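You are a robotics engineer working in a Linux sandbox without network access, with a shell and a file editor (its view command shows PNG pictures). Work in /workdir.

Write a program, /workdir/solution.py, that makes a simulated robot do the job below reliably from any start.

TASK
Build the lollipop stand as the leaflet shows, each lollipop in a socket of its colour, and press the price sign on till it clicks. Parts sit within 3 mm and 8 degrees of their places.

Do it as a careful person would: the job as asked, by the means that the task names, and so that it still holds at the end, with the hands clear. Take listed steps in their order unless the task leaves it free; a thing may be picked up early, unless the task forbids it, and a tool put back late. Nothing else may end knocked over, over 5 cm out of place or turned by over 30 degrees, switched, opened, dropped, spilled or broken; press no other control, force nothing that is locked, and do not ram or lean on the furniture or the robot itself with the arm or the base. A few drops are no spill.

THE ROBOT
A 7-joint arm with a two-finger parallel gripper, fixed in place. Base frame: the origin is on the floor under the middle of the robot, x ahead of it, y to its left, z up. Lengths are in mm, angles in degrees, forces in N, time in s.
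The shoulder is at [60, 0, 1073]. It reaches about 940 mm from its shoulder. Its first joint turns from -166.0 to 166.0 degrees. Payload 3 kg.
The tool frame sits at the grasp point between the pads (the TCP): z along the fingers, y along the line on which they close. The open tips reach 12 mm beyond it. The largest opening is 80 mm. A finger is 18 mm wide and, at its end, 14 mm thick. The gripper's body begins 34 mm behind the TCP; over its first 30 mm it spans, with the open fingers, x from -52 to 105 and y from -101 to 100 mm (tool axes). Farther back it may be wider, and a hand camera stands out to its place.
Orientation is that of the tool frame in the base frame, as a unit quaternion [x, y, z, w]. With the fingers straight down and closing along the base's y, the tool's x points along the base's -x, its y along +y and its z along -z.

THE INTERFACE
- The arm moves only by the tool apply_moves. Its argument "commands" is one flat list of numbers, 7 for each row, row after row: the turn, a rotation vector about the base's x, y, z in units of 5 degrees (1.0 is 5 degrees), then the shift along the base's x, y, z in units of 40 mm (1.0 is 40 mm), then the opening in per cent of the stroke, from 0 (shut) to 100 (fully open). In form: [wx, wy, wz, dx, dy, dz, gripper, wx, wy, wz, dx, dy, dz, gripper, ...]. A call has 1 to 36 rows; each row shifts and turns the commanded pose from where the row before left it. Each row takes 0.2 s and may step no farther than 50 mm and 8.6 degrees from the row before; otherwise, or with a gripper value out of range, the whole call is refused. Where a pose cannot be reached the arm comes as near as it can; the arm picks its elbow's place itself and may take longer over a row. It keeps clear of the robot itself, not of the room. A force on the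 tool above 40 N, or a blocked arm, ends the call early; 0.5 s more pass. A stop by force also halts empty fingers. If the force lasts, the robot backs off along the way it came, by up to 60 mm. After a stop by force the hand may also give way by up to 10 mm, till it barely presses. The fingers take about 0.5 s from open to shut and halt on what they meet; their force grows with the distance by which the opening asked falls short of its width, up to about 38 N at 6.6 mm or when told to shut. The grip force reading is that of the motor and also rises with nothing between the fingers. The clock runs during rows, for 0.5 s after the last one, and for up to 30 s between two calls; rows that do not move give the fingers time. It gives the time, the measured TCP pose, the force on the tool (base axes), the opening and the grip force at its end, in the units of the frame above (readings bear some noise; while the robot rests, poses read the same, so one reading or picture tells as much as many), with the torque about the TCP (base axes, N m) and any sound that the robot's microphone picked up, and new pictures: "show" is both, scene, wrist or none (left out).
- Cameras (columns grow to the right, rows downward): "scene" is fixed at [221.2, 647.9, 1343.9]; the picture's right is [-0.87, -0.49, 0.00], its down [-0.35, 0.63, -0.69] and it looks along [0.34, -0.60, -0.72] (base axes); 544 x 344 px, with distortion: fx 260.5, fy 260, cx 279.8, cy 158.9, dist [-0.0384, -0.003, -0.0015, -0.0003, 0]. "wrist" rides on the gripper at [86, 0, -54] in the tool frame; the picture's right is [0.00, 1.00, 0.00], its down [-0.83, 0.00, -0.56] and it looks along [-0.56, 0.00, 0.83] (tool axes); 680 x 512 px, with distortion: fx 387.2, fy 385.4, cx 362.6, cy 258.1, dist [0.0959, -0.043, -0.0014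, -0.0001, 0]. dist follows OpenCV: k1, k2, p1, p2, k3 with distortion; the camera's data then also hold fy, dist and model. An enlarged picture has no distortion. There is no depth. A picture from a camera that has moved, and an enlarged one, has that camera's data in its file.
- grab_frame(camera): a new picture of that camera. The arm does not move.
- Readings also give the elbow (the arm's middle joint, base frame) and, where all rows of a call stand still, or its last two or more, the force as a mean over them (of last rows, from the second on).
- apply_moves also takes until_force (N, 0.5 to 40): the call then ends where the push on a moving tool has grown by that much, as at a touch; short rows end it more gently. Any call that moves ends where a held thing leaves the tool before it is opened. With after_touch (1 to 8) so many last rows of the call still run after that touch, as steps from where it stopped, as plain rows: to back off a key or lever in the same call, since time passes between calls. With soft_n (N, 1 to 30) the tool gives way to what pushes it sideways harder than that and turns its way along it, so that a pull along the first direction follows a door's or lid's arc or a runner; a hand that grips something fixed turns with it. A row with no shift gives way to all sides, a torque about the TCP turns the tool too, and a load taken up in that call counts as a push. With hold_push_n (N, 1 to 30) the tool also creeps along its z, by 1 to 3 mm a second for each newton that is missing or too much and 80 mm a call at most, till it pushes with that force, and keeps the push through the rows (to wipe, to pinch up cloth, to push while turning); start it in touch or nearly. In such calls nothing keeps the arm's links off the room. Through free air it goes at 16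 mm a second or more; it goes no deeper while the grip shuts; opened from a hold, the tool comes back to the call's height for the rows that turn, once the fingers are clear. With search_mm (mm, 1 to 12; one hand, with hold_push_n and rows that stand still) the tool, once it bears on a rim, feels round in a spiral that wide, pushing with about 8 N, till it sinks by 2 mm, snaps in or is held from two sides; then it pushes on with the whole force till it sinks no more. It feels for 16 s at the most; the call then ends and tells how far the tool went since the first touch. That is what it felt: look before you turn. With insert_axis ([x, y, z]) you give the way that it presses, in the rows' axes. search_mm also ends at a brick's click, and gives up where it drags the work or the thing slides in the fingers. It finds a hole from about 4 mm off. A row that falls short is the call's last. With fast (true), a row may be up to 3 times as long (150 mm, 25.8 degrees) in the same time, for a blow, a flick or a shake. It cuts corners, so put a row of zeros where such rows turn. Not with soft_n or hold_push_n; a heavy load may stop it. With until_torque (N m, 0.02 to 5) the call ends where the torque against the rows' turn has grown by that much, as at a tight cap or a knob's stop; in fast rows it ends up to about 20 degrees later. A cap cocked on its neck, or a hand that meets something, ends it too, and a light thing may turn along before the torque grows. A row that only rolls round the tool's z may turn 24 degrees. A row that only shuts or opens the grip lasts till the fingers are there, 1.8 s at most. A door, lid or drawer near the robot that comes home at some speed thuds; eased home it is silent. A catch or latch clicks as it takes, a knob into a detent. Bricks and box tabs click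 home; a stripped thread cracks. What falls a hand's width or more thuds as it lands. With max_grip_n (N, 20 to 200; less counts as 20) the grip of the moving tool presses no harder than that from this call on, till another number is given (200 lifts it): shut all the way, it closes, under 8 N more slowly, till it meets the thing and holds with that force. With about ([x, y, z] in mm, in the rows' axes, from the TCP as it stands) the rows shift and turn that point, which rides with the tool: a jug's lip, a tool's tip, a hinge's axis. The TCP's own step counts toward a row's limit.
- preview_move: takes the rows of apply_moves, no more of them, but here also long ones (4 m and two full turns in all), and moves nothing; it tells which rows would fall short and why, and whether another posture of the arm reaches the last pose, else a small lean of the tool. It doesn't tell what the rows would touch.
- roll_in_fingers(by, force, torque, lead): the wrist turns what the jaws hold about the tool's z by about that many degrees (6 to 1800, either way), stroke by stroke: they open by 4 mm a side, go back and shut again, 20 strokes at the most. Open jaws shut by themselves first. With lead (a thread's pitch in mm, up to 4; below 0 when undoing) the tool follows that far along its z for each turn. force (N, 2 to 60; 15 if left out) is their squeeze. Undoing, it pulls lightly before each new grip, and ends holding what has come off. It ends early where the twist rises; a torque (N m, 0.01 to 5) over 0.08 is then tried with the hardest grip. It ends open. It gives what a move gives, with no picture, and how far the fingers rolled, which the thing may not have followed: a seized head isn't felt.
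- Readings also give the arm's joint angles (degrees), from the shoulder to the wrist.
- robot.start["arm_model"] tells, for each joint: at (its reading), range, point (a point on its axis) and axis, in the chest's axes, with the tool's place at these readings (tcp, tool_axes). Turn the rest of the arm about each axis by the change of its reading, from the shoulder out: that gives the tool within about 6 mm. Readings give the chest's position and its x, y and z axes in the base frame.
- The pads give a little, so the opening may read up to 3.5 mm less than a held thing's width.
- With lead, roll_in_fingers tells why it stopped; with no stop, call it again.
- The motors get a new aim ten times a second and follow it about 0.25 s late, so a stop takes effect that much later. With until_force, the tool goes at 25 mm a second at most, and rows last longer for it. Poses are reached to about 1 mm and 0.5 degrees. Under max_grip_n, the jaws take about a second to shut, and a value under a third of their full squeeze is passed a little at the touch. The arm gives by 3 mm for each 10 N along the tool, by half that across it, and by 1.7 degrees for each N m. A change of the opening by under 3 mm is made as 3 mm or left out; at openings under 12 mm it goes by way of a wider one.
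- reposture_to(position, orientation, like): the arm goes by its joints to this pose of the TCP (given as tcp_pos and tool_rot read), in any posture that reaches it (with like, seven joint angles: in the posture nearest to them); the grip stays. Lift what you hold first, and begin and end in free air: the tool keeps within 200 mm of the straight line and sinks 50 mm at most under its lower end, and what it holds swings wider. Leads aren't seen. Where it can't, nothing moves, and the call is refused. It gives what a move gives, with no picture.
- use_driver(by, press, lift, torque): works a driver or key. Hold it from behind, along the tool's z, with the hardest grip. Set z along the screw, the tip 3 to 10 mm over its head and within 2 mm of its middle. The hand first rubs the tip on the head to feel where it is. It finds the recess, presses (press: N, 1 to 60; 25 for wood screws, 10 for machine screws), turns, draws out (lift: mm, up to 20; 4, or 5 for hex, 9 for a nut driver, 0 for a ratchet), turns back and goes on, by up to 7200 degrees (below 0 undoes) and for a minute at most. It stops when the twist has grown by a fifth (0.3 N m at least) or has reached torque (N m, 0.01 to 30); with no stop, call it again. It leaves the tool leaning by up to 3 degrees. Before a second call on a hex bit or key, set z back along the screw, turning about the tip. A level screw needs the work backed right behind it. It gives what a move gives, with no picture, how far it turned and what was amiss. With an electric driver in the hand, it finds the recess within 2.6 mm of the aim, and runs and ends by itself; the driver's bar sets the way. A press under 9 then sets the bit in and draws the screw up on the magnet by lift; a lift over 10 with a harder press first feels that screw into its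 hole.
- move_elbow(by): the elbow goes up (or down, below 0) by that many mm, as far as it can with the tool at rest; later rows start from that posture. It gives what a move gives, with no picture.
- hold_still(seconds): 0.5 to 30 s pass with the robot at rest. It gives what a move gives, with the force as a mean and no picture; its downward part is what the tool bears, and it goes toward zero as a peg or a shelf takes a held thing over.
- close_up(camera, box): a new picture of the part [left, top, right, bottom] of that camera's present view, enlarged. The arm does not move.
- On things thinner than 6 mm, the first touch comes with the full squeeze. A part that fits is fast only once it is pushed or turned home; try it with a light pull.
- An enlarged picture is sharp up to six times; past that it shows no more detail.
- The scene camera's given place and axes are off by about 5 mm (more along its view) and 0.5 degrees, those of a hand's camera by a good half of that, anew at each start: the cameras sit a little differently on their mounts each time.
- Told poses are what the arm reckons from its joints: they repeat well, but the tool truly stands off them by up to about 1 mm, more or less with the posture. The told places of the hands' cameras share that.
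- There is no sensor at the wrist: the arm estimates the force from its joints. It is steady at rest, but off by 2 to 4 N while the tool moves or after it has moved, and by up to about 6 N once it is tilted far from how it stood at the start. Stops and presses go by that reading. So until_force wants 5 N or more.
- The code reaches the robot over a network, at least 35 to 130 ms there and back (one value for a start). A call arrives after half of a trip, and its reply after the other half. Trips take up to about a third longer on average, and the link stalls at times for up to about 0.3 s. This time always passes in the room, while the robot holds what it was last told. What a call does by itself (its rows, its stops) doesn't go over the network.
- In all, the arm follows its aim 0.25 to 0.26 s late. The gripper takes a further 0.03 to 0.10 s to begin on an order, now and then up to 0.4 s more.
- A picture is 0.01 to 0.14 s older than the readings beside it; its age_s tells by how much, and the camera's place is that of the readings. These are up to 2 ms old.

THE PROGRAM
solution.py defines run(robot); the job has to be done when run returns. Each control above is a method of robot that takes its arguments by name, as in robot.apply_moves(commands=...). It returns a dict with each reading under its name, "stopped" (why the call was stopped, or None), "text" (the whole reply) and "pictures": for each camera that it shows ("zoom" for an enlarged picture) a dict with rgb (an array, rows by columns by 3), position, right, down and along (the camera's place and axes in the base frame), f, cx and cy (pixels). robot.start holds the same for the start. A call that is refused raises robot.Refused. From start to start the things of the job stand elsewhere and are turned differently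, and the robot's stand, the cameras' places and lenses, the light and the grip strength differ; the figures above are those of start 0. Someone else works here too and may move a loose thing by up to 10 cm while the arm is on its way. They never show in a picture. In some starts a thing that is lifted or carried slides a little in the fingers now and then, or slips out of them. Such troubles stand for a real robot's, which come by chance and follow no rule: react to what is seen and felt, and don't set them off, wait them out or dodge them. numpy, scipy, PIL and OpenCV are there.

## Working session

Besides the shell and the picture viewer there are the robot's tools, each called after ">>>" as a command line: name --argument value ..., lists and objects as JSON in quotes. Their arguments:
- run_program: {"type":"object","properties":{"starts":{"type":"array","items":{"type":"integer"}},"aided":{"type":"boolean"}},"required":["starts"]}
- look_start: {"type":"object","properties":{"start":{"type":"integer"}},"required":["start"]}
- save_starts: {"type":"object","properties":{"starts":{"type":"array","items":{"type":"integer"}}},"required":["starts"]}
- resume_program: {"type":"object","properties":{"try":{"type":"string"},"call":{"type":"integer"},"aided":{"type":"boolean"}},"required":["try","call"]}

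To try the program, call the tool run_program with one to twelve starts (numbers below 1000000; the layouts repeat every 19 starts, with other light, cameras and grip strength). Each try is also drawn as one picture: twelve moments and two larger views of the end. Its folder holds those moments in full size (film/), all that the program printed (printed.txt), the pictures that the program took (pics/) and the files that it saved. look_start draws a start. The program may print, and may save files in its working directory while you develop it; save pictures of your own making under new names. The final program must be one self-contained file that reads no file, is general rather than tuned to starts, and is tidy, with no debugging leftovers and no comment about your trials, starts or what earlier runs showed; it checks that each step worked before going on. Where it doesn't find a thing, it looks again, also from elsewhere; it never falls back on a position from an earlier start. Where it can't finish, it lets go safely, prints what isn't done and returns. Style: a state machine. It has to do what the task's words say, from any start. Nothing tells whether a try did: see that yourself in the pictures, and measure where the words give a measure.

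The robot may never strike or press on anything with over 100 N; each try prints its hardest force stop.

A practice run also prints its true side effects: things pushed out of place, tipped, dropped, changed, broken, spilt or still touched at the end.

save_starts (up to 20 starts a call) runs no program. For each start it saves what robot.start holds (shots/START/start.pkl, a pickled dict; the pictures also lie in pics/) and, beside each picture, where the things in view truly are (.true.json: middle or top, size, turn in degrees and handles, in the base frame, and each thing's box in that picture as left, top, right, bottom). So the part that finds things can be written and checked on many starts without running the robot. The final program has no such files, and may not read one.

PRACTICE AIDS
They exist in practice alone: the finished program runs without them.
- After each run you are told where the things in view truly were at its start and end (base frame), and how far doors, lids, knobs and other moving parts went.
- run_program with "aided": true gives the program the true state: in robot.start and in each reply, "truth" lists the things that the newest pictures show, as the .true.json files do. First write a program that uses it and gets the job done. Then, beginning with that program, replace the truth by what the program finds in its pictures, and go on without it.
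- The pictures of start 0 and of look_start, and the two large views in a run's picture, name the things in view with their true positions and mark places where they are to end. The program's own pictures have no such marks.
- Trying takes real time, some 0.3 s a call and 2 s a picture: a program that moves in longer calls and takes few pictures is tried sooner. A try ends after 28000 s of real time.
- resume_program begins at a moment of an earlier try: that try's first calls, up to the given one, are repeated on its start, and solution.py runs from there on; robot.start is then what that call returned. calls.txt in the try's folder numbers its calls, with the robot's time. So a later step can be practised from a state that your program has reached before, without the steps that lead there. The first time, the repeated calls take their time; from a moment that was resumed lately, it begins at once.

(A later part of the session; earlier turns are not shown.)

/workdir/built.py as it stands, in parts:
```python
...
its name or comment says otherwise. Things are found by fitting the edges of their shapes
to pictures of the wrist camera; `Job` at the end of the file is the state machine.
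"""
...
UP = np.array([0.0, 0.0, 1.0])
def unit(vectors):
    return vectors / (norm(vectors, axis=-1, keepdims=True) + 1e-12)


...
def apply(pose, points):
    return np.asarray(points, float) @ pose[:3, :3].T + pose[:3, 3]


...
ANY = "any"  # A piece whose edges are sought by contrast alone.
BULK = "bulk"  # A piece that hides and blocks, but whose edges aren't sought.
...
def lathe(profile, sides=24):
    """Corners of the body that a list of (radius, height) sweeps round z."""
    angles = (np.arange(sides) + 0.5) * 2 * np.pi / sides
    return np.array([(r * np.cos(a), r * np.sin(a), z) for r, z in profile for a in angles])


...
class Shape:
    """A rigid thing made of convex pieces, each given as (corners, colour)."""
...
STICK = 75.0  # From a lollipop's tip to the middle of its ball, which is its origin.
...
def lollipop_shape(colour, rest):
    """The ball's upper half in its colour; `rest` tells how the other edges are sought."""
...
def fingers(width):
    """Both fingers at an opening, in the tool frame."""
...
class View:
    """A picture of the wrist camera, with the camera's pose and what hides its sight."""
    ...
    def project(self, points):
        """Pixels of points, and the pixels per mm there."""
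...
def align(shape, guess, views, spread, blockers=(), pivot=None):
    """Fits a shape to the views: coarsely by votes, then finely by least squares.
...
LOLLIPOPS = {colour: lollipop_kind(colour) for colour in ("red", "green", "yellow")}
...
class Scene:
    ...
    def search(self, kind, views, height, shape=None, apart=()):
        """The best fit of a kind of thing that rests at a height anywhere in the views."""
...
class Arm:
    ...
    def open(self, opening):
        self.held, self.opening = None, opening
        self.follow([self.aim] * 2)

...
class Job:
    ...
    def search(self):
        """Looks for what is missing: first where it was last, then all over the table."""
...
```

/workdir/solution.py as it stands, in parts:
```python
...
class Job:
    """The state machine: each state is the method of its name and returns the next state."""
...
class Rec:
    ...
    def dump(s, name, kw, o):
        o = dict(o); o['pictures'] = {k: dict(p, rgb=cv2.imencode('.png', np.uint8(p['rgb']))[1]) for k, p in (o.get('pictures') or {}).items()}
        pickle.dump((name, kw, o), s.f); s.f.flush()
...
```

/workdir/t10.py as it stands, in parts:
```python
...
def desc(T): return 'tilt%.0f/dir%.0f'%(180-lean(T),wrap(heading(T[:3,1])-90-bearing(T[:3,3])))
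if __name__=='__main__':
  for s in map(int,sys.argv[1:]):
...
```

```bash
cd /workdir && grep -n -B62 -A14 -m1 '!!' runs/016_start23/log.txt | cut -c1-170
```

```text
384- #228 apply 2 t=361.5 461.1 378.1 1005.2 F -0.2 -2.3 1.6 w 13.7 q 43 24 4 92 -8 95 -190  
385- #229 grab_frame
386-    refit_grip small wheel s0.90 n141 at 441.5 345.8 982.7 d 0.3 0.0 -0.2 0.0 -0.0 -0.0
387-    refit_grip small wheel s0.90 n141 at 441.4 345.8 982.7 d 0.3 -0.0 -0.2 -0.0 -0.0 -0.0
388-    refit foot s0.90 n173 at 440.3 343.4 739.4 d -0.9 -1.4 0.9 0.0 0.0 0.2
389- #230 apply 1 t=362.6 459.6 377.3 973.0 F -0.5 -1.4 1.3 w 13.7 q 42 26 4 95 -8 91 -190  
390- #231 apply 19 t=368.9 459.9 377.2 864.5 F 1.1 -0.1 2.3 w 13.7 q 43 35 3 98 -9 80 -189 stopped in row 19: the force on the tool changed by as much as was asked; the c
391- #232 apply 2 t=370.1 459.9 377.2 864.5 F 0.6 -0.4 2.0 w 33.8 q 43 35 3 98 -9 80 -189  
392- #233 apply 3 t=371.3 459.9 376.5 889.4 F 1.1 -1.6 1.0 w 33.8 q 43 32 4 98 -9 82 -189  
393- #234 apply 5 t=372.9 459.7 376.1 1071.1 F 0.0 -1.2 1.0 w 33.8 q 41 22 6 87 -9 104 -191  
394-== CHECK cpu 39 
395- #235 repos 0 t=378.4 421.6 326.1 1069.6 F 0.9 -0.6 1.1 w 33.8 q 40 -10 2 130 0 60 -0  
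396- #236 grab_frame
397-    refresh large wheel s0.82 n110 at 440.9 345.3 761.1 d 0.3 0.2 -0.1 -0.0 -0.0 -0.0
398-    seated small wheel s0.83 n198 at 440.4 344.7 841.6 d 0.3 0.9 0.7 -0.0 -0.0 -0.0
399-== CHOOSE cpu 39 
400-== PICK cpu 40 ('yellow lollipop', 'cost 1.7', 'slot')
401- #237 repos 0 t=380.8 196.9 583.9 1069.9 F 0.7 -1.3 0.1 w 33.8 q 76 9 1 107 -0 64 -13  
402- #238 grab_frame
403- #239 apply 5 t=383.6 198.4 583.5 870.6 F 0.4 -1.0 1.4 w 36.7 q 77 25 0 117 -0 39 -13  
404- #240 grab_frame
405-    refit yellow lollipop s0.72 n100 at 198.2 583.4 819.1 d -0.0 0.3 -0.4 -0.0 -0.1 0.0
406- #241 apply 1 t=384.8 198.4 583.5 870.5 F 0.3 -1.0 1.4 w 36.7 q 77 25 0 117 -0 39 -13  
407- #242 apply 11 t=387.6 198.3 583.3 818.8 F 0.7 -1.0 0.6 w 36.7 q 76 31 0 116 -0 33 -13  
408- #243 apply 2 t=388.8 198.4 583.3 819.0 F 0.9 -0.9 0.8 w 25.2 q 76 31 0 116 -0 33 -13  
409- #244 apply 4 t=390.2 198.1 583.4 848.9 F 1.2 -0.9 0.1 w 25.2 q 76 27 1 116 -1 36 -12  
410- #245 apply 6 t=392.0 198.1 583.6 1071.0 F 0.8 0.1 0.0 w 24.8 q 74 9 3 107 -1 64 -12  
411-== CARRY cpu 40 
412- #246 repos 0 t=394.1 460.3 377.2 1071.1 F 0.5 0.0 0.1 w 24.8 q 53 1 -10 118 -0 62 -30  
413- #247 grab_frame
414-    refit_grip yellow lollipop s0.60 n161 at 460.4 377.0 1071.9 d 0.1 -0.2 -1.2 1.1 -2.8 0.0
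415-    refit_grip yellow lollipop s0.57 n164 at 460.7 377.9 1070.8 d -0.8 -0.2 -0.1 1.2 -1.1 -1.2
416-    refresh large wheel s0.64 n82 at 440.6 345.2 761.0 d -0.0 0.1 -0.1 0.0 -0.0 -0.1
417-== PLACE cpu 41 
418- #248 apply 3 t=395.9 460.1 377.0 953.1 F 0.6 -1.0 1.6 w 24.8 q 52 10 -8 123 1 49 -31  
419- #249 grab_frame
420-    refit_grip yellow lollipop s0.62 n158 at 460.0 377.4 954.1 d -0.1 -0.0 -0.1 0.3 -0.9 0.1
421-    refit_grip yellow lollipop s0.55 n162 at 460.6 379.7 951.4 d -2.5 -0.0 2.5 0.4 2.5 0.5
422-    refit small wheel s0.72 n357 at 440.2 344.7 841.6 d -0.2 -0.0 0.0 0.0 0.0 0.0
423- #250 apply 1 t=397.0 460.1 377.4 946.7 F 0.7 -0.8 0.0 w 24.8 q 52 11 -8 123 1 50 -31  
424- #251 apply 11 t=399.0 460.3 377.6 939.5 F 1.4 -0.6 1.8 w 24.8 q 52 12 -8 123 1 49 -31 stopped in row 7: the force on the tool changed by as much as was asked; the co
425- #252 apply 1 t=399.8 458.5 377.4 951.2 F 2.0 -0.2 -0.3 w 24.8 q 52 11 -8 123 1 50 -31  
426- #253 grab_frame
427-    refit_grip yellow lollipop s0.56 n158 at 458.7 377.6 952.8 d 0.0 -0.0 0.0 -0.0 0.1 0.0
428-    refit_grip yellow lollipop s0.55 n161 at 458.7 377.6 952.7 d 0.0 -0.0 0.1 -0.0 0.5 0.3
429-    refit small wheel s0.73 n351 at 440.0 344.8 841.8 d -0.2 0.1 0.1 0.0 0.0 -0.3
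430- #254 apply 1 t=400.9 458.9 377.2 946.4 F 1.1 0.0 0.1 w 24.8 q 51 11 -8 123 1 50 -31  
431- #255 apply 11 t=402.9 459.2 377.5 939.4 F 0.7 -0.2 1.4 w 24.8 q 51 12 -8 123 1 49 -31 stopped in row 6: the force on the tool changed by as much as was asked; the co
432- #256 apply 1 t=403.7 459.6 376.6 952.0 F 1.5 -0.4 -0.1 w 24.8 q 51 11 -8 123 1 51 -31  
433- #257 grab_frame
434-    refit_grip yellow lollipop s0.60 n159 at 459.2 377.3 953.6 d 0.0 -0.0 0.1 -0.0 0.2 0.0
435-    refit_grip yellow lollipop s0.59 n161 at 459.2 377.3 953.5 d -0.0 0.0 0.1 -0.0 0.5 0.3
436-    refit small wheel s0.74 n351 at 439.9 344.8 841.9 d -0.1 0.0 0.1 0.0 0.0 -0.1
437- #258 apply 1 t=404.9 458.7 375.2 946.3 F 1.1 0.2 0.7 w 24.8 q 51 11 -8 124 1 49 -31  
438- #259 apply 11 t=406.9 458.7 376.4 939.5 F 1.1 0.0 2.0 w 24.8 q 51 12 -8 124 1 48 -31 stopped in row 7: the force on the tool changed by as much as was asked; the com
439- #260 apply 1 t=407.7 460.3 376.5 951.8 F 1.8 -0.6 0.5 w 24.8 q 51 11 -8 123 1 50 -31  
440- #261 grab_frame
441-    refit_grip yellow lollipop s0.61 n157 at 460.4 376.9 953.5 d -0.3 0.0 0.1 -0.0 -0.7 0.0
442-    refit_grip yellow lollipop s0.56 n163 at 461.1 379.6 950.2 d -3.1 0.0 3.2 0.1 3.6 0.9
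443-    refit small wheel s0.72 n352 at 440.1 344.7 842.0 d 0.2 -0.1 0.1 0.0 0.0 -0.0
444- #262 apply 1 t=409.1 460.5 377.3 946.6 F 0.6 -0.5 0.5 w 24.8 q 51 11 -8 123 0 50 -31  
445- #263 apply 11 t=411.0 460.2 377.9 939.2 F 0.1 0.4 2.1 w 24.8 q 51 12 -7 123 1 49 -30 stopped in row 6: the force on the tool changed by as much as was asked; the com
446:!! Setback the yellow lollipop doesn't go in
447-== RECOVER cpu 42 
448- #264 apply 4 t=412.4 460.5 377.8 1070.2 F 1.6 -0.8 0.6 w 24.8 q 50 3 -6 114 -1 67 -30  
449- #265 repos 0 t=414.1 197.2 584.1 1070.9 F 1.1 -0.2 -0.6 w 24.8 q 74 11 3 103 -0 70 -13  
450- #266 apply 6 t=415.9 198.0 583.3 848.6 F -0.6 -0.8 0.9 w 24.8 q 75 28 2 113 -2 42 -12  
451- #267 apply 23 t=418.8 198.0 583.4 837.4 F 0.0 -2.0 1.5 w 24.8 q 74 30 2 113 -2 41 -12 stopped in row 11: the force on the tool changed by as much as was asked; the c
452-!! Setback something is in the way of the yellow lollipop
453-== RECOVER cpu 42 
454- #268 apply 6 t=421.5 198.1 582.8 1068.7 F -0.1 -0.5 0.9 w 24.8 q 72 11 5 103 -1 70 -12  
455- #269 apply 6 t=423.3 198.6 582.5 846.3 F 0.5 0.0 1.6 w 24.8 q 73 29 4 113 -2 42 -12  
456- #270 apply 23 t=425.9 198.6 582.9 837.2 F 0.3 -1.0 1.5 w 24.8 q 73 30 4 113 -2 41 -12 stopped in row 10: the force on the tool changed by as much as was asked; the c
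457-!! Setback something is in the way of the yellow lollipop
458-== RECOVER cpu 42 
459- #271 apply 6 t=427.8 197.9 582.1 1070.7 F 1.3 -1.0 -0.3 w 24.8 q 70 11 7 103 -1 70 -12  
460- #272 apply 6 t=430.4 197.6 582.4 849.0 F 0.6 -0.5 0.3 w 24.8 q 72 28 5 113 -3 42 -12  
```

```bash
cd /workdir && cat > rp.py <<'E'
"""replay helpers"""
import pickle, glob, cv2, numpy as np, sys, os
def load(run):
    d = sorted(glob.glob('/workdir/runs/*%s' % run))[-1]; out = []
    with open(d + '/calls.pk', 'rb') as f:
        while True:
            try: out.append(pickle.load(f))
            except EOFError: break
    return out
def dec(o):
    o = dict(o); o['pictures'] = {k: dict(p, rgb=cv2.imdecode(p['rgb'], 1)) for k, p in (o.get('pictures') or {}).items()}
    return o
class End(BaseException): pass
class Replay:
    class Refused(Exception): pass
    def __init__(s, calls, upto=None):
        s.calls = calls; s.n = 0; s.start = dec(calls[0][2]); s.upto = upto or len(calls) - 1
    def __getattr__(s, name):
        def call(**kw):
            s.n += 1
            if s.n > s.upto: raise End()
            nm, k, o = s.calls[s.n]
            if nm != name: print('diverged at', s.n, nm, name); raise End()
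            if 'refused' in o: raise s.Refused(o['refused'])
            return dec(o)
        return call
def pic(calls, n):
    return list(dec(calls[n][2])['pictures'].values())[0]
def sheet(ims, name, cols=3):
    h = max(i.shape[0] for i in ims); w = max(i.shape[1] for i in ims)
    ims = [cv2.copyMakeBorder(np.uint8(i), 0, h - i.shape[0], 0, w - i.shape[1], 0) for i in ims]
    while len(ims) % cols: ims.append(ims[0] * 0)
    cv2.imwrite(name, np.vstack([np.hstack(ims[i:i + cols]) for i in range(0, len(ims), cols)])[..., ::-1])
if __name__ == '__main__':
    calls = load(sys.argv[1]); ims = []
    for n in map(int, sys.argv[2:]):
        im = pic(calls, n)['rgb'].copy(); cv2.putText(im, str(n), (5, 22), 0, 0.8, (255, 0, 255), 2); ims.append(im)
    sheet(ims, '/workdir/tmp/v.png', min(len(ims), 2 if len(ims) < 5 else 3))
E
python rp.py start23 240 247 249 261
```

```text
(no output)
```

View /workdir/tmp/v.png

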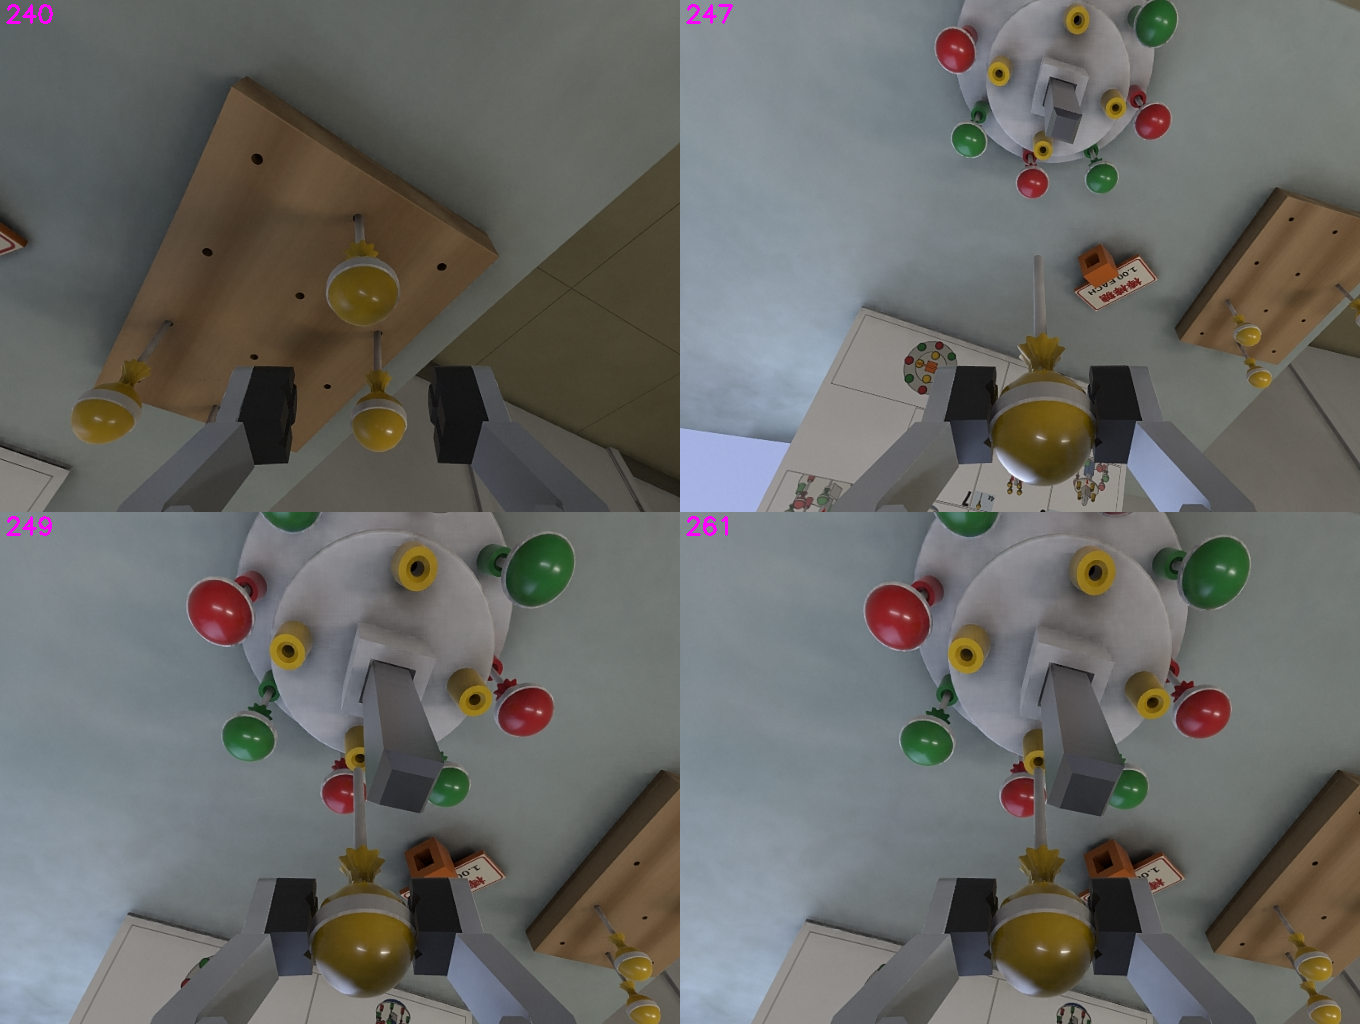

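```bash
cd /workdir && cat > lg.py <<'E'
"""summary of a run's log: notable events only"""
import sys, glob, re
for run in sys.argv[1:]:
  for d in sorted(glob.glob('/workdir/runs/*%s' % run))[-1:]:
    print('#####', d); last = ''; state = ''; lowers = 0; n = 0; what = ''
    for l in open(d + '/log.txt'):
        l = l.rstrip()
        if l.startswith(' #'):
            last = l.split()[0]
            m = re.search(r'(thud|knock|crack|scrap|clatter|rattle|short|blocked|above 40|left the|leaves)', l)
            if m: print(state, what, l[:230])
            if state == 'PLACE' and 'stopped in row' in l: lowers += 1
        elif l.startswith('=='):
            if state == 'PLACE' and lowers > 1: print(last, 'PLACE', what, 'stops', lowers)
            state = l.split()[1]; lowers = 0
            if state == 'PICK':
                what = l[l.index('('):]
                if 'table' in what or float(re.search(r'cost ([\d.]+)', what)[1]) > 9: print(last, what)
            if state in ('SEARCH', 'GIVE_UP') or state == 'STUDY' and int(last[1:]) > 30: print(last, state)
        elif l.startswith('!!'):
            n += 1
            if n < 7: print(last, state, what, l)
        elif ' d ' in l:
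            v = list(map(float, l.split(' d ')[1].split())); s = float(re.search(r' s(\d\.\d+)', l)[1])
            big = max(map(abs, v[:3])) > (5 if 'seated' in l or 'grip' in l else 4) 
            if big and s > 0.5 or s < 0.42 and 'grip' not in l: print(last, state, l)
        elif 'Traceback' in l or 'Error' in l: print(l)
E
python lg.py start20 start22 start23 | cut -c1-200; python - <<'E'
import json,glob,numpy as np
for s in range(0,19,3):
    f=glob.glob(f'/workdir/shots/{s}/pics/*scene*.true.json') or glob.glob(f'/workdir/shots/{s}/*scene*.true.json')
    t=json.load(open(f[0])); t=t if isinstance(t,list) else t.get('things',t)
    if s==0: print(t[0], [x['name'] for x in t])
    L=[x for x in t if x['name'].endswith('lollipop')]
    P=np.array([x['middle'][:2] for x in L]); a=np.radians(L[0].get('turn',L[0].get('turned',0)))
    R=np.array([[np.cos(a),np.sin(a)],[-np.sin(a),np.cos(a)]]); Q=(P-P.mean(0))@R.T
    print(s,len(L),sorted(map(tuple,Q.round().astype(int).tolist())))
E
```

```text
##### /workdir/runs/016_start20
#24 ('foot', 'cost 0.3', 'table')
#32 PICK ('foot', 'cost 0.3', 'table') !! Setback the hand fell short of its aim (None)
#37 ('foot', 'cost 0.3', 'table')
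#44 PICK ('foot', 'cost 0.3', 'table') !! Setback the hand fell short of its aim (None)
#49 ('foot', 'cost 0.3', 'table')
#56 PICK ('foot', 'cost 0.3', 'table') !! Setback the hand fell short of its aim (None)
#61 ('foot', 'cost 0.4', 'table')
#68 PICK ('foot', 'cost 0.4', 'table') !! Setback the hand fell short of its aim (None)
#73 ('foot', 'cost 0.4', 'table')
#80 PICK ('foot', 'cost 0.4', 'table') !! Setback the hand fell short of its aim (None)
#85 ('foot', 'cost 0.4', 'table')
#92 PICK ('foot', 'cost 0.4', 'table') !! Setback the hand fell short of its aim (None)
#97 ('foot', 'cost 0.4', 'table')
#109 ('foot', 'cost 0.5', 'table')
#121 ('foot', 'cost 0.5', 'table')
#134 ('foot', 'cost 0.5', 'table')
#146 ('foot', 'cost 0.6', 'table')
#158 ('foot', 'cost 0.6', 'table')
#170 ('foot', 'cost 0.6', 'table')
#182 ('foot', 'cost 0.7', 'table')
#194 ('foot', 'cost 0.8', 'table')
#208 ('foot', 'cost 0.8', 'table')
#220 ('foot', 'cost 0.9', 'table')
#234 ('foot', 'cost 0.9', 'table')
#246 ('foot', 'cost 1.0', 'table')
#258 ('foot', 'cost 1.0', 'table')
#270 ('foot', 'cost 1.1', 'table')
#282 ('foot', 'cost 1.2', 'table')
#294 ('foot', 'cost 1.4', 'table')
#306 ('foot', 'cost 1.5', 'table')
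#339 ('price sign', 'cost 2.1', 'table')
#350 CARRY     refit_grip price sign s0.51 n208 at 641.1 84.6 1068.4 d -2.9 0.2 5.2 -1.0 13.8 -2.8
#379 PICK     refresh green lollipop s0.71 n51 at 554.4 474.3 817.6 d 0.5 4.3 1.4 0.0 -0.0 0.1
#386 CARRY     refresh red lollipop s0.96 n31 at 500.5 367.5 817.7 d -1.5 -4.6 -0.1 -0.0 -0.0 -0.0
#386 CARRY     refresh green lollipop s0.89 n29 at 551.8 467.9 817.4 d -2.6 -6.4 -0.2 0.0 -0.0 0.1
#405 CARRY     refresh red lollipop s0.88 n30 at 500.8 368.9 818.1 d -5.5 1.3 0.1 -0.0 -0.0 -0.0
#424 CARRY     refresh green lollipop s0.92 n36 at 552.7 467.0 817.5 d -2.0 -5.1 -0.3 -0.0 -0.0 0.1
#655 INSPECT     seated green lollipop s0.85 n35 at 603.9 282.0 841.7 d 6.0 -0.1 1.9 0.0 0.0 0.1
#655 INSPECT     seated yellow lollipop s0.69 n17 at 672.5 359.8 924.2 d 3.7 1.6 5.6 0.0 0.0 -0.0
#657 INSPECT     seated yellow lollipop s0.86 n43 at 650.0 309.8 921.2 d 6.2 1.7 1.8 -0.0 0.0 -0.0
##### /workdir/runs/016_start22
#43 ('spacer', 'cost 3.9', 'table')
#60 ('price sign', 'cost 3.1', 'table')
#109 PLACE     refit_grip red lollipop s0.73 n156 at 676.7 372.4 868.5 d -5.1 0.1 4.3 0.2 2.6 1.3
#175 PLACE ('green lollipop', 'cost 1.6', 'slot') stops 2
#379 INSPECT     seated red lollipop s0.12 n9 at 684.4 270.3 839.4 d -0.0 0.9 -0.6 -0.0 0.0 0.0
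#381 INSPECT     seated red lollipop s0.28 n30 at 685.6 270.0 840.7 d 1.2 0.7 0.7 -0.0 0.0 0.0
#383 INSPECT     seated red lollipop s0.32 n28 at 685.1 270.9 840.9 d 0.7 1.6 1.0 0.0 -0.0 0.1
##### /workdir/runs/016_start23
#263 PLACE ('yellow lollipop', 'cost 1.7', 'slot') !! Setback the yellow lollipop doesn't go in
#263 PLACE ('yellow lollipop', 'cost 1.7', 'slot') stops 4
#267 RECOVER ('yellow lollipop', 'cost 1.7', 'slot') !! Setback something is in the way of the yellow lollipop
#270 RECOVER ('yellow lollipop', 'cost 1.7', 'slot') !! Setback something is in the way of the yellow lollipop
#273 RECOVER ('yellow lollipop', 'cost 1.7', 'slot') !! Setback something is in the way of the yellow lollipop
#276 RECOVER ('yellow lollipop', 'cost 1.7', 'slot') !! Setback something is in the way of the yellow lollipop
#279 RECOVER ('yellow lollipop', 'cost 1.7', 'slot') !! Setback something is in the way of the yellow lollipop
#339 GIVE_UP
#342 GIVE_UP
#345 GIVE_UP
{'name': 'lollipop stand foot', 'centre': [685.0, 361.0, 843.0], 'size': [124.0, 124.0, 205.0], 'yaw': 47.0, 'tilt': 0, 'foot_top_z': [740.0, 945.0], 'box': [164, 130, 210, 204]} ['lollipop stand foot', 'large socket wheel', 'square spacer', 'small socket wheel', 'strawberry lollipop', 'apple lollipop', 'strawberry lollipop', 'apple lollipop', 'strawberry lollipop', 'apple lollipop', 'strawberry lollipop', 'apple lollipop', 'mango lollipop', 'mango lollipop', 'mango lollipop', 'mango lollipop']Traceback (most recent call last):
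  File "<stdin>", line 7, in <module>
KeyError: 'middle'
```

```bash
cd /workdir && python - <<'E'
import json,glob,numpy as np
for s in range(0,19,2):
    f=glob.glob(f'/workdir/shots/{s}/pics/*scene*.true.json') or glob.glob(f'/workdir/shots/{s}/*scene*.true.json')
    t=json.load(open(f[0])); t=t if isinstance(t,list) else t.get('things',t)
    L=[x for x in t if x['name'].endswith('lollipop')]
    P=np.array([x['centre'][:2] for x in L]); a=np.radians(L[0]['yaw'])
    R=np.array([[np.cos(a),np.sin(a)],[-np.sin(a),np.cos(a)]]); Q=(P-P.mean(0))@R.T
    print(s,len(L),sorted(map(tuple,Q.round().astype(int).tolist())), L[0]['size'], max(x['tilt'] for x in L))
E
cat > t14.py <<'E'
# collect in-hand lollipop views from replays
import sys, pickle, rp, numpy as np, os
os.chdir('/workdir/tmp')
import importlib.util
def module(run):
    import glob
    d = sorted(glob.glob('/workdir/runs/*%s' % run))[-1]
    spec = importlib.util.spec_from_file_location('sol', d + '/solution.py'); m = importlib.util.module_from_spec(spec); spec.loader.exec_module(m); return m
for run in sys.argv[1:]:
    m = module(run); calls = rp.load(run); R = rp.Replay(calls); out = []
    f = m.Job.refit_grip
    def g(self, view):
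        before = self.arm.held.pose; f(self, view)
        out.append(dict(n=R.n, kind=self.arm.held.kind.name, before=before, after=self.arm.held.pose, tool=self.arm.pose, cam=view.pose, width=self.arm.width))
    m.Job.refit_grip = g
    try: m.run(R)
    except rp.End: pass
    pickle.dump(out, open(f'/workdir/tmp/grips_{run}.pkl', 'wb')); print(run, len(out), R.n)
E
(python t14.py start20 start22 | grep -v Setback) & (python t14.py start23 | grep -v Setback); wait
```

```text
0 12 [(-53, -29), (-52, 28), (-51, -86), (-51, 89), (-1, -87), (-1, -29), (0, 29), (1, 88), (51, -87), (52, -30), (52, 29), (52, 87)] [26.0, 25.0, 88.0] 2
2 12 [(-53, -30), (-52, 27), (-52, 88), (-51, -86), (-1, -86), (0, -29), (0, 29), (2, 88), (51, 29), (51, 87), (52, -87), (53, -31)] [26.0, 25.0, 88.0] 2
4 12 [(-53, -29), (-51, -86), (-51, 27), (-51, 88), (-1, -87), (0, -30), (0, 29), (1, 88), (51, -87), (51, 29), (51, 87), (53, -30)] [26.0, 25.0, 88.0] 2
6 12 [(-52, -29), (-51, 27), (-51, 88), (-50, -86), (0, -86), (0, -29), (0, 30), (1, 88), (51, 87), (52, -87), (52, 29), (53, -31)] [26.0, 25.0, 88.0] 2
8 12 [(-53, -29), (-51, -86), (-51, 27), (-50, 88), (-1, -87), (-1, -29), (-1, 29), (2, 88), (51, 29), (52, -86), (52, -31), (52, 87)] [26.0, 25.0, 88.0] 2
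10 12 [(-53, -29), (-52, -86), (-52, 27), (-51, 88), (-1, -87), (-1, -29), (-1, 29), (1, 88), (51, -87), (51, 29), (51, 87), (52, -31)] [26.0, 25.0, 88.0] 2
12 12 [(-53, -30), (-52, 27), (-52, 87), (-51, -87), (-1, -29), (-1, 29), (0, -87), (0, 88), (50, 87), (51, 29), (52, -86), (52, -30)] [26.0, 25.0, 88.0] 2
14 12 [(-53, -28), (-52, -85), (-51, 28), (-50, 89), (-1, -87), (-1, -29), (0, 29), (2, 88), (51, -87), (52, -31), (52, 28), (52, 87)] [26.0, 25.0, 88.0] 2
16 12 [(-52, -30), (-52, 88), (-51, -86), (-51, 27), (-1, -29), (-1, 29), (0, -87), (1, 88), (51, 29), (51, 87), (52, -87), (53, -30)] [26.0, 25.0, 88.0] 2
18 10 [(-48, -46), (-47, -103), (-46, 10), (-46, 71), (4, -46), (5, 12), (7, 71), (57, -48), (57, 11), (57, 69)] [26.0, 25.0, 88.0] 2
Not done: mount the yellow lollipop, mount the yellow lollipop, mount the yellow lollipop, mount the yellow lollipop, mount the price sign, press the sign on
setbacks 29 real 52 cpu 56
start23 27 348
The stand is built and its sign has clicked.
setbacks 25 real 73 cpu 88
start20 33 657
The stand is built and its sign has clicked.
setbacks 0 real 39 cpu 156
start22 35 385
```

```bash
cd /workdir && cat > t15.py <<'E'
import sys, pickle, rp, numpy as np, cv2
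from built import *
L = LOLLIPOPS['red']
def tip_in(view, pose):
    """Where a lollipop's stick ends in a view"""
    lengths = np.arange(35, 115, 0.25)
    axis = apply(pose, -lengths[:, None] * UP)
    across = unit(np.cross(axis - view.pose[:3, 3], pose[:3, 2]))
    offsets = np.arange(-3.6, 3.7, 0.4)
    pixels = view.project((axis[:, None] + offsets[:, None] * across[:, None]).reshape(-1, 3))[0]
    strip = cv2.remap(view.rgb, np.float32(pixels.reshape(len(lengths), -1, 2)), None, cv2.INTER_LINEAR, borderMode=cv2.BORDER_REPLICATE)
    return lengths, strip
ims = []
for run in sys.argv[1:]:
    calls = rp.load(run)
    for g in pickle.load(open(f'tmp/grips_{run}.pkl', 'rb')):
        if 'lolli' not in g['kind']: continue
        view = View(rp.pic(calls, g['n']), g['cam'])
        lengths, strip = tip_in(view, g['after'])
        im = cv2.resize(strip[::-1], None, fx=2.5, fy=1, interpolation=cv2.INTER_LINEAR)
        r = len(lengths) - 1 - np.searchsorted(lengths, 75); im[r, :6] = (255, 0, 255); im[r, -6:] = (255, 0, 255)
        im = cv2.copyMakeBorder(np.uint8(np.clip(im * 1.3, 0, 255)), 14, 0, 1, 1, 0); cv2.putText(im, str(g['n']), (2, 11), 0, 0.4, (255, 255, 255), 1); ims.append(im)
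rp.sheet(ims, 'tmp/v.png', 26)
E
python t15.py start20 start22 start23
```

```text
(no output)
```

View /workdir/tmp/v.png

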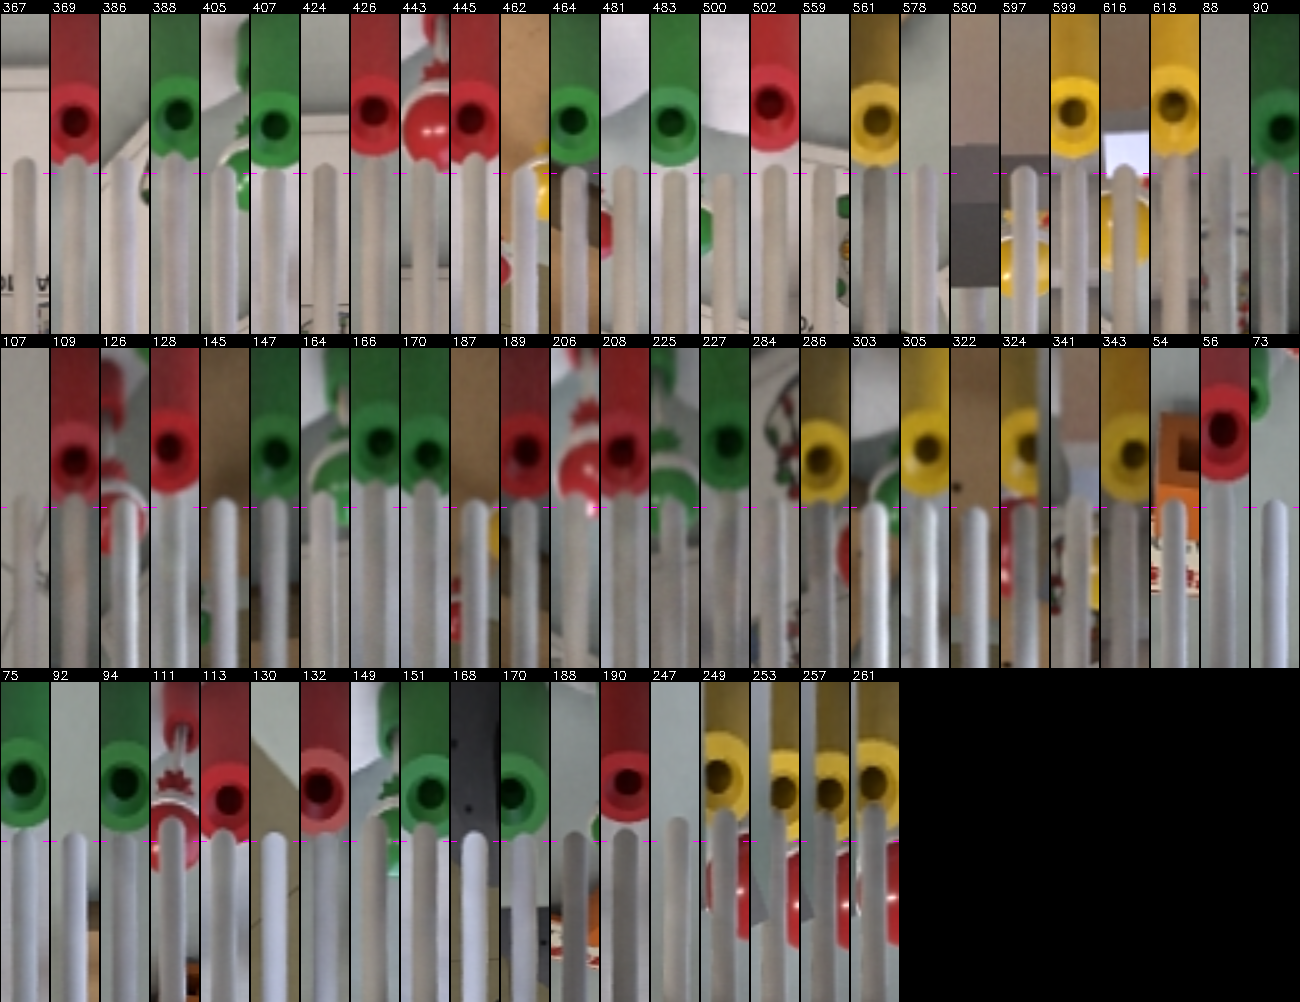

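```bash
cd /workdir && cat > t16.py <<'E'
import sys, pickle, rp, numpy as np, cv2
import built
from built import *
data = []
for run in sys.argv[1:]:
    calls = rp.load(run); G = [g for g in pickle.load(open(f'tmp/grips_{run}.pkl', 'rb')) if 'lolli' in g['kind']]
    for g in G[:16:2]:
        data.append((g, View(rp.pic(calls, g['n']), g['cam'], [(fingers(round(g['width'])), g['tool'])])))
for r in (11.5, 11.8, 12.0, 12.2, 12.5):
    built.BALL_RADIUS = r; shapes = {c: lollipop_shape(c, BULK) for c in ('red', 'green', 'yellow')}; out = []
    for g, v in data:
        f = align(shapes[g['kind'].split()[0]], g['before'], [v], (3, 0.5, 3, 0.1, 0.1, 0.1), pivot=g['tool'])
        out.append(np.r_[f.score, (inv(g['tool']) @ f.pose)[:3, 3]])
    print(r, np.median(out, 0).round(2), np.std(out, 0).round(2))
g, v = data[9]; im = cv2.resize(v.rgb[300:512, 260:470], None, fx=4, fy=4, interpolation=cv2.INTER_CUBIC); g2, v2 = data[17]
rp.sheet([np.clip(im*1.3,0,255), np.clip(1.3*cv2.resize(v2.rgb[300:512, 260:470], None, fx=4, fy=4, interpolation=cv2.INTER_CUBIC),0,255)], 'tmp/v.png', 2)
E
python t16.py start20 start22 start23
```

```text
11.5 [ 0.32  0.98 -0.04 -1.94] [0.12 1.75 0.33 1.29]
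11.8 [ 0.33  0.59  0.18 -1.17] [0.13 1.52 0.37 1.1 ]
12.0 [ 0.63  3.74 -0.12 -2.61] [0.07 1.24 0.22 1.28]
12.2 [ 0.62  2.21 -0.11 -1.73] [0.07 1.46 0.23 1.52]
12.5 [ 0.62  0.31 -0.07 -0.4 ] [0.08 1.39 0.24 1.46]
```

View /workdir/tmp/v.png

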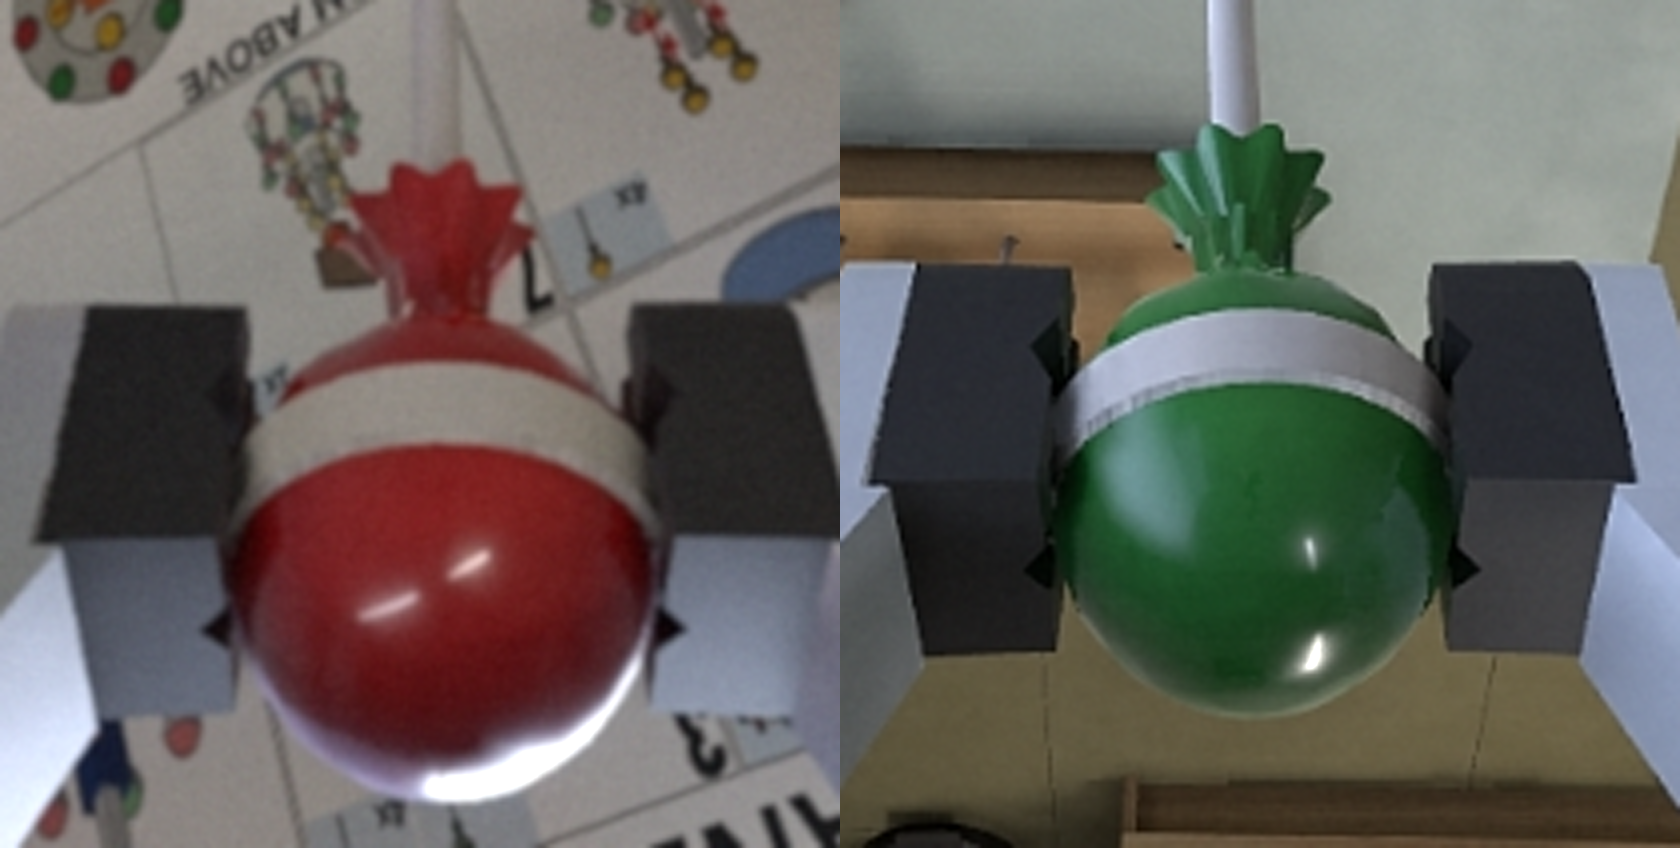

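```bash
cd /workdir && cat > t16.py <<'E'
import sys, pickle, rp, numpy as np, cv2
import built
from built import *
data = []
for run in sys.argv[1:]:
    calls = rp.load(run); G = [g for g in pickle.load(open(f'tmp/grips_{run}.pkl', 'rb')) if 'lolli' in g['kind']]
    for a, b in list(zip(G[:18:2], G[1:18:2])):
        if a['kind'] == b['kind']: data.append([(g, a['before'] @ np.eye(4), inv(a['tool']) @ a['before'], View(rp.pic(calls, g['n']), g['cam'], [(fingers(round(g['width'])), g['tool'])])) for g in (a, b)])
def shape(colour, ball, band, r, h):
    arc = np.linspace(0.21, 1.45, 9); dome = lathe(zip(12.5 * np.cos(arc), 12.5 * np.sin(arc)))
    c = colour if ball else ANY
    return Shape([(dome, c), (dome * [1, 1, -1], c), (lathe([(r, -h), (r, h)], 36), band), (lathe([(3, -11), (7.5, -24)], 12), BULK), (lathe([(2, -24), (2, 1.2 - STICK), (1, -STICK)], 16), ANY)])
for v in [(1, BULK, 13, 2.6), (0, BULK, 13, 2.6), (1, ANY, 13, 2.6), (0, ANY, 13, 2.6), (0, ANY, 12.8, 2.6), (0, ANY, 13, 2.3), (0, ANY, 12.8, 2.3), (0, ANY, 13, 2.9)]:
    shapes = {c: shape(c, *v) for c in ('red', 'green', 'yellow')}; out = []; dif = []
    for pair in data:
        o = []
        for g, _, grip, view in pair:
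            f = align(shapes[g['kind'].split()[0]], g['tool'] @ grip, [view], (3, 0.6, 3, 2, 5, 1), pivot=g['tool'])
            P = inv(g['tool']) @ f.pose
            o.append(np.r_[f.score, P[:3, 3], apply(P, (0, 0, -75)) - apply(grip, (0, 0, -75))])
        out += o; dif.append(o[0] - o[1])
    print(v, np.median(out, 0).round(2), np.std(out, 0).round(2), 'pair', np.std(dif, 0)[1:].round(2))
E
python t16.py start20 start22 start23
```

```text
(1, 'bulk', 13, 2.6) [ 0.67 -0.78 -0.04  0.39 -1.87 -0.02  0.09] [0.07 1.7  0.08 1.61 2.69 1.63 1.44] pair [1.41 0.09 1.14 1.21 0.4  1.16]
(0, 'bulk', 13, 2.6) [ 0.85  0.2  -0.07 -0.56 -1.46 -0.01 -0.65] [0.05 1.13 0.06 1.2  2.62 1.61 1.02] pair [1.07 0.09 0.81 1.63 0.38 0.82]
(1, 'any', 13, 2.6) [ 0.66 -2.22 -0.02  1.1  -1.73  0.    0.83] [0.05 1.62 0.13 1.58 2.53 1.66 1.41] pair [1.34 0.14 1.   1.19 0.5  1.  ]
(0, 'any', 13, 2.6) [ 0.77 -1.1  -0.05  0.17 -1.35 -0.03 -0.02] [0.04 1.05 0.13 1.19 2.36 1.64 0.99] pair [1.2  0.17 0.92 1.29 0.38 0.92]
(0, 'any', 12.8, 2.6) [ 0.81 -0.68 -0.07 -0.1  -1.33 -0.06 -0.26] [0.04 1.03 0.09 1.2  2.42 1.62 1.01] pair [1.01 0.12 0.81 1.08 0.45 0.82]
(0, 'any', 13, 2.3) [ 0.78 -0.13 -0.07 -0.39 -1.79 -0.02 -0.52] [0.05 1.06 0.11 1.18 2.74 1.61 0.99] pair [1.13 0.13 0.91 1.97 0.41 0.92]
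(0, 'any', 12.8, 2.3) [ 0.79  0.05 -0.07 -0.46 -1.72  0.   -0.63] [0.04 1.02 0.08 1.16 2.63 1.62 0.96] pair [1.   0.12 0.79 1.6  0.44 0.8 ]
(0, 'any', 13, 2.9) [ 0.79 -0.89 -0.07  0.1  -1.85 -0.03 -0.11] [0.04 0.96 0.08 1.08 1.94 1.62 0.95] pair [1.03 0.09 0.71 1.73 0.41 0.71]
```

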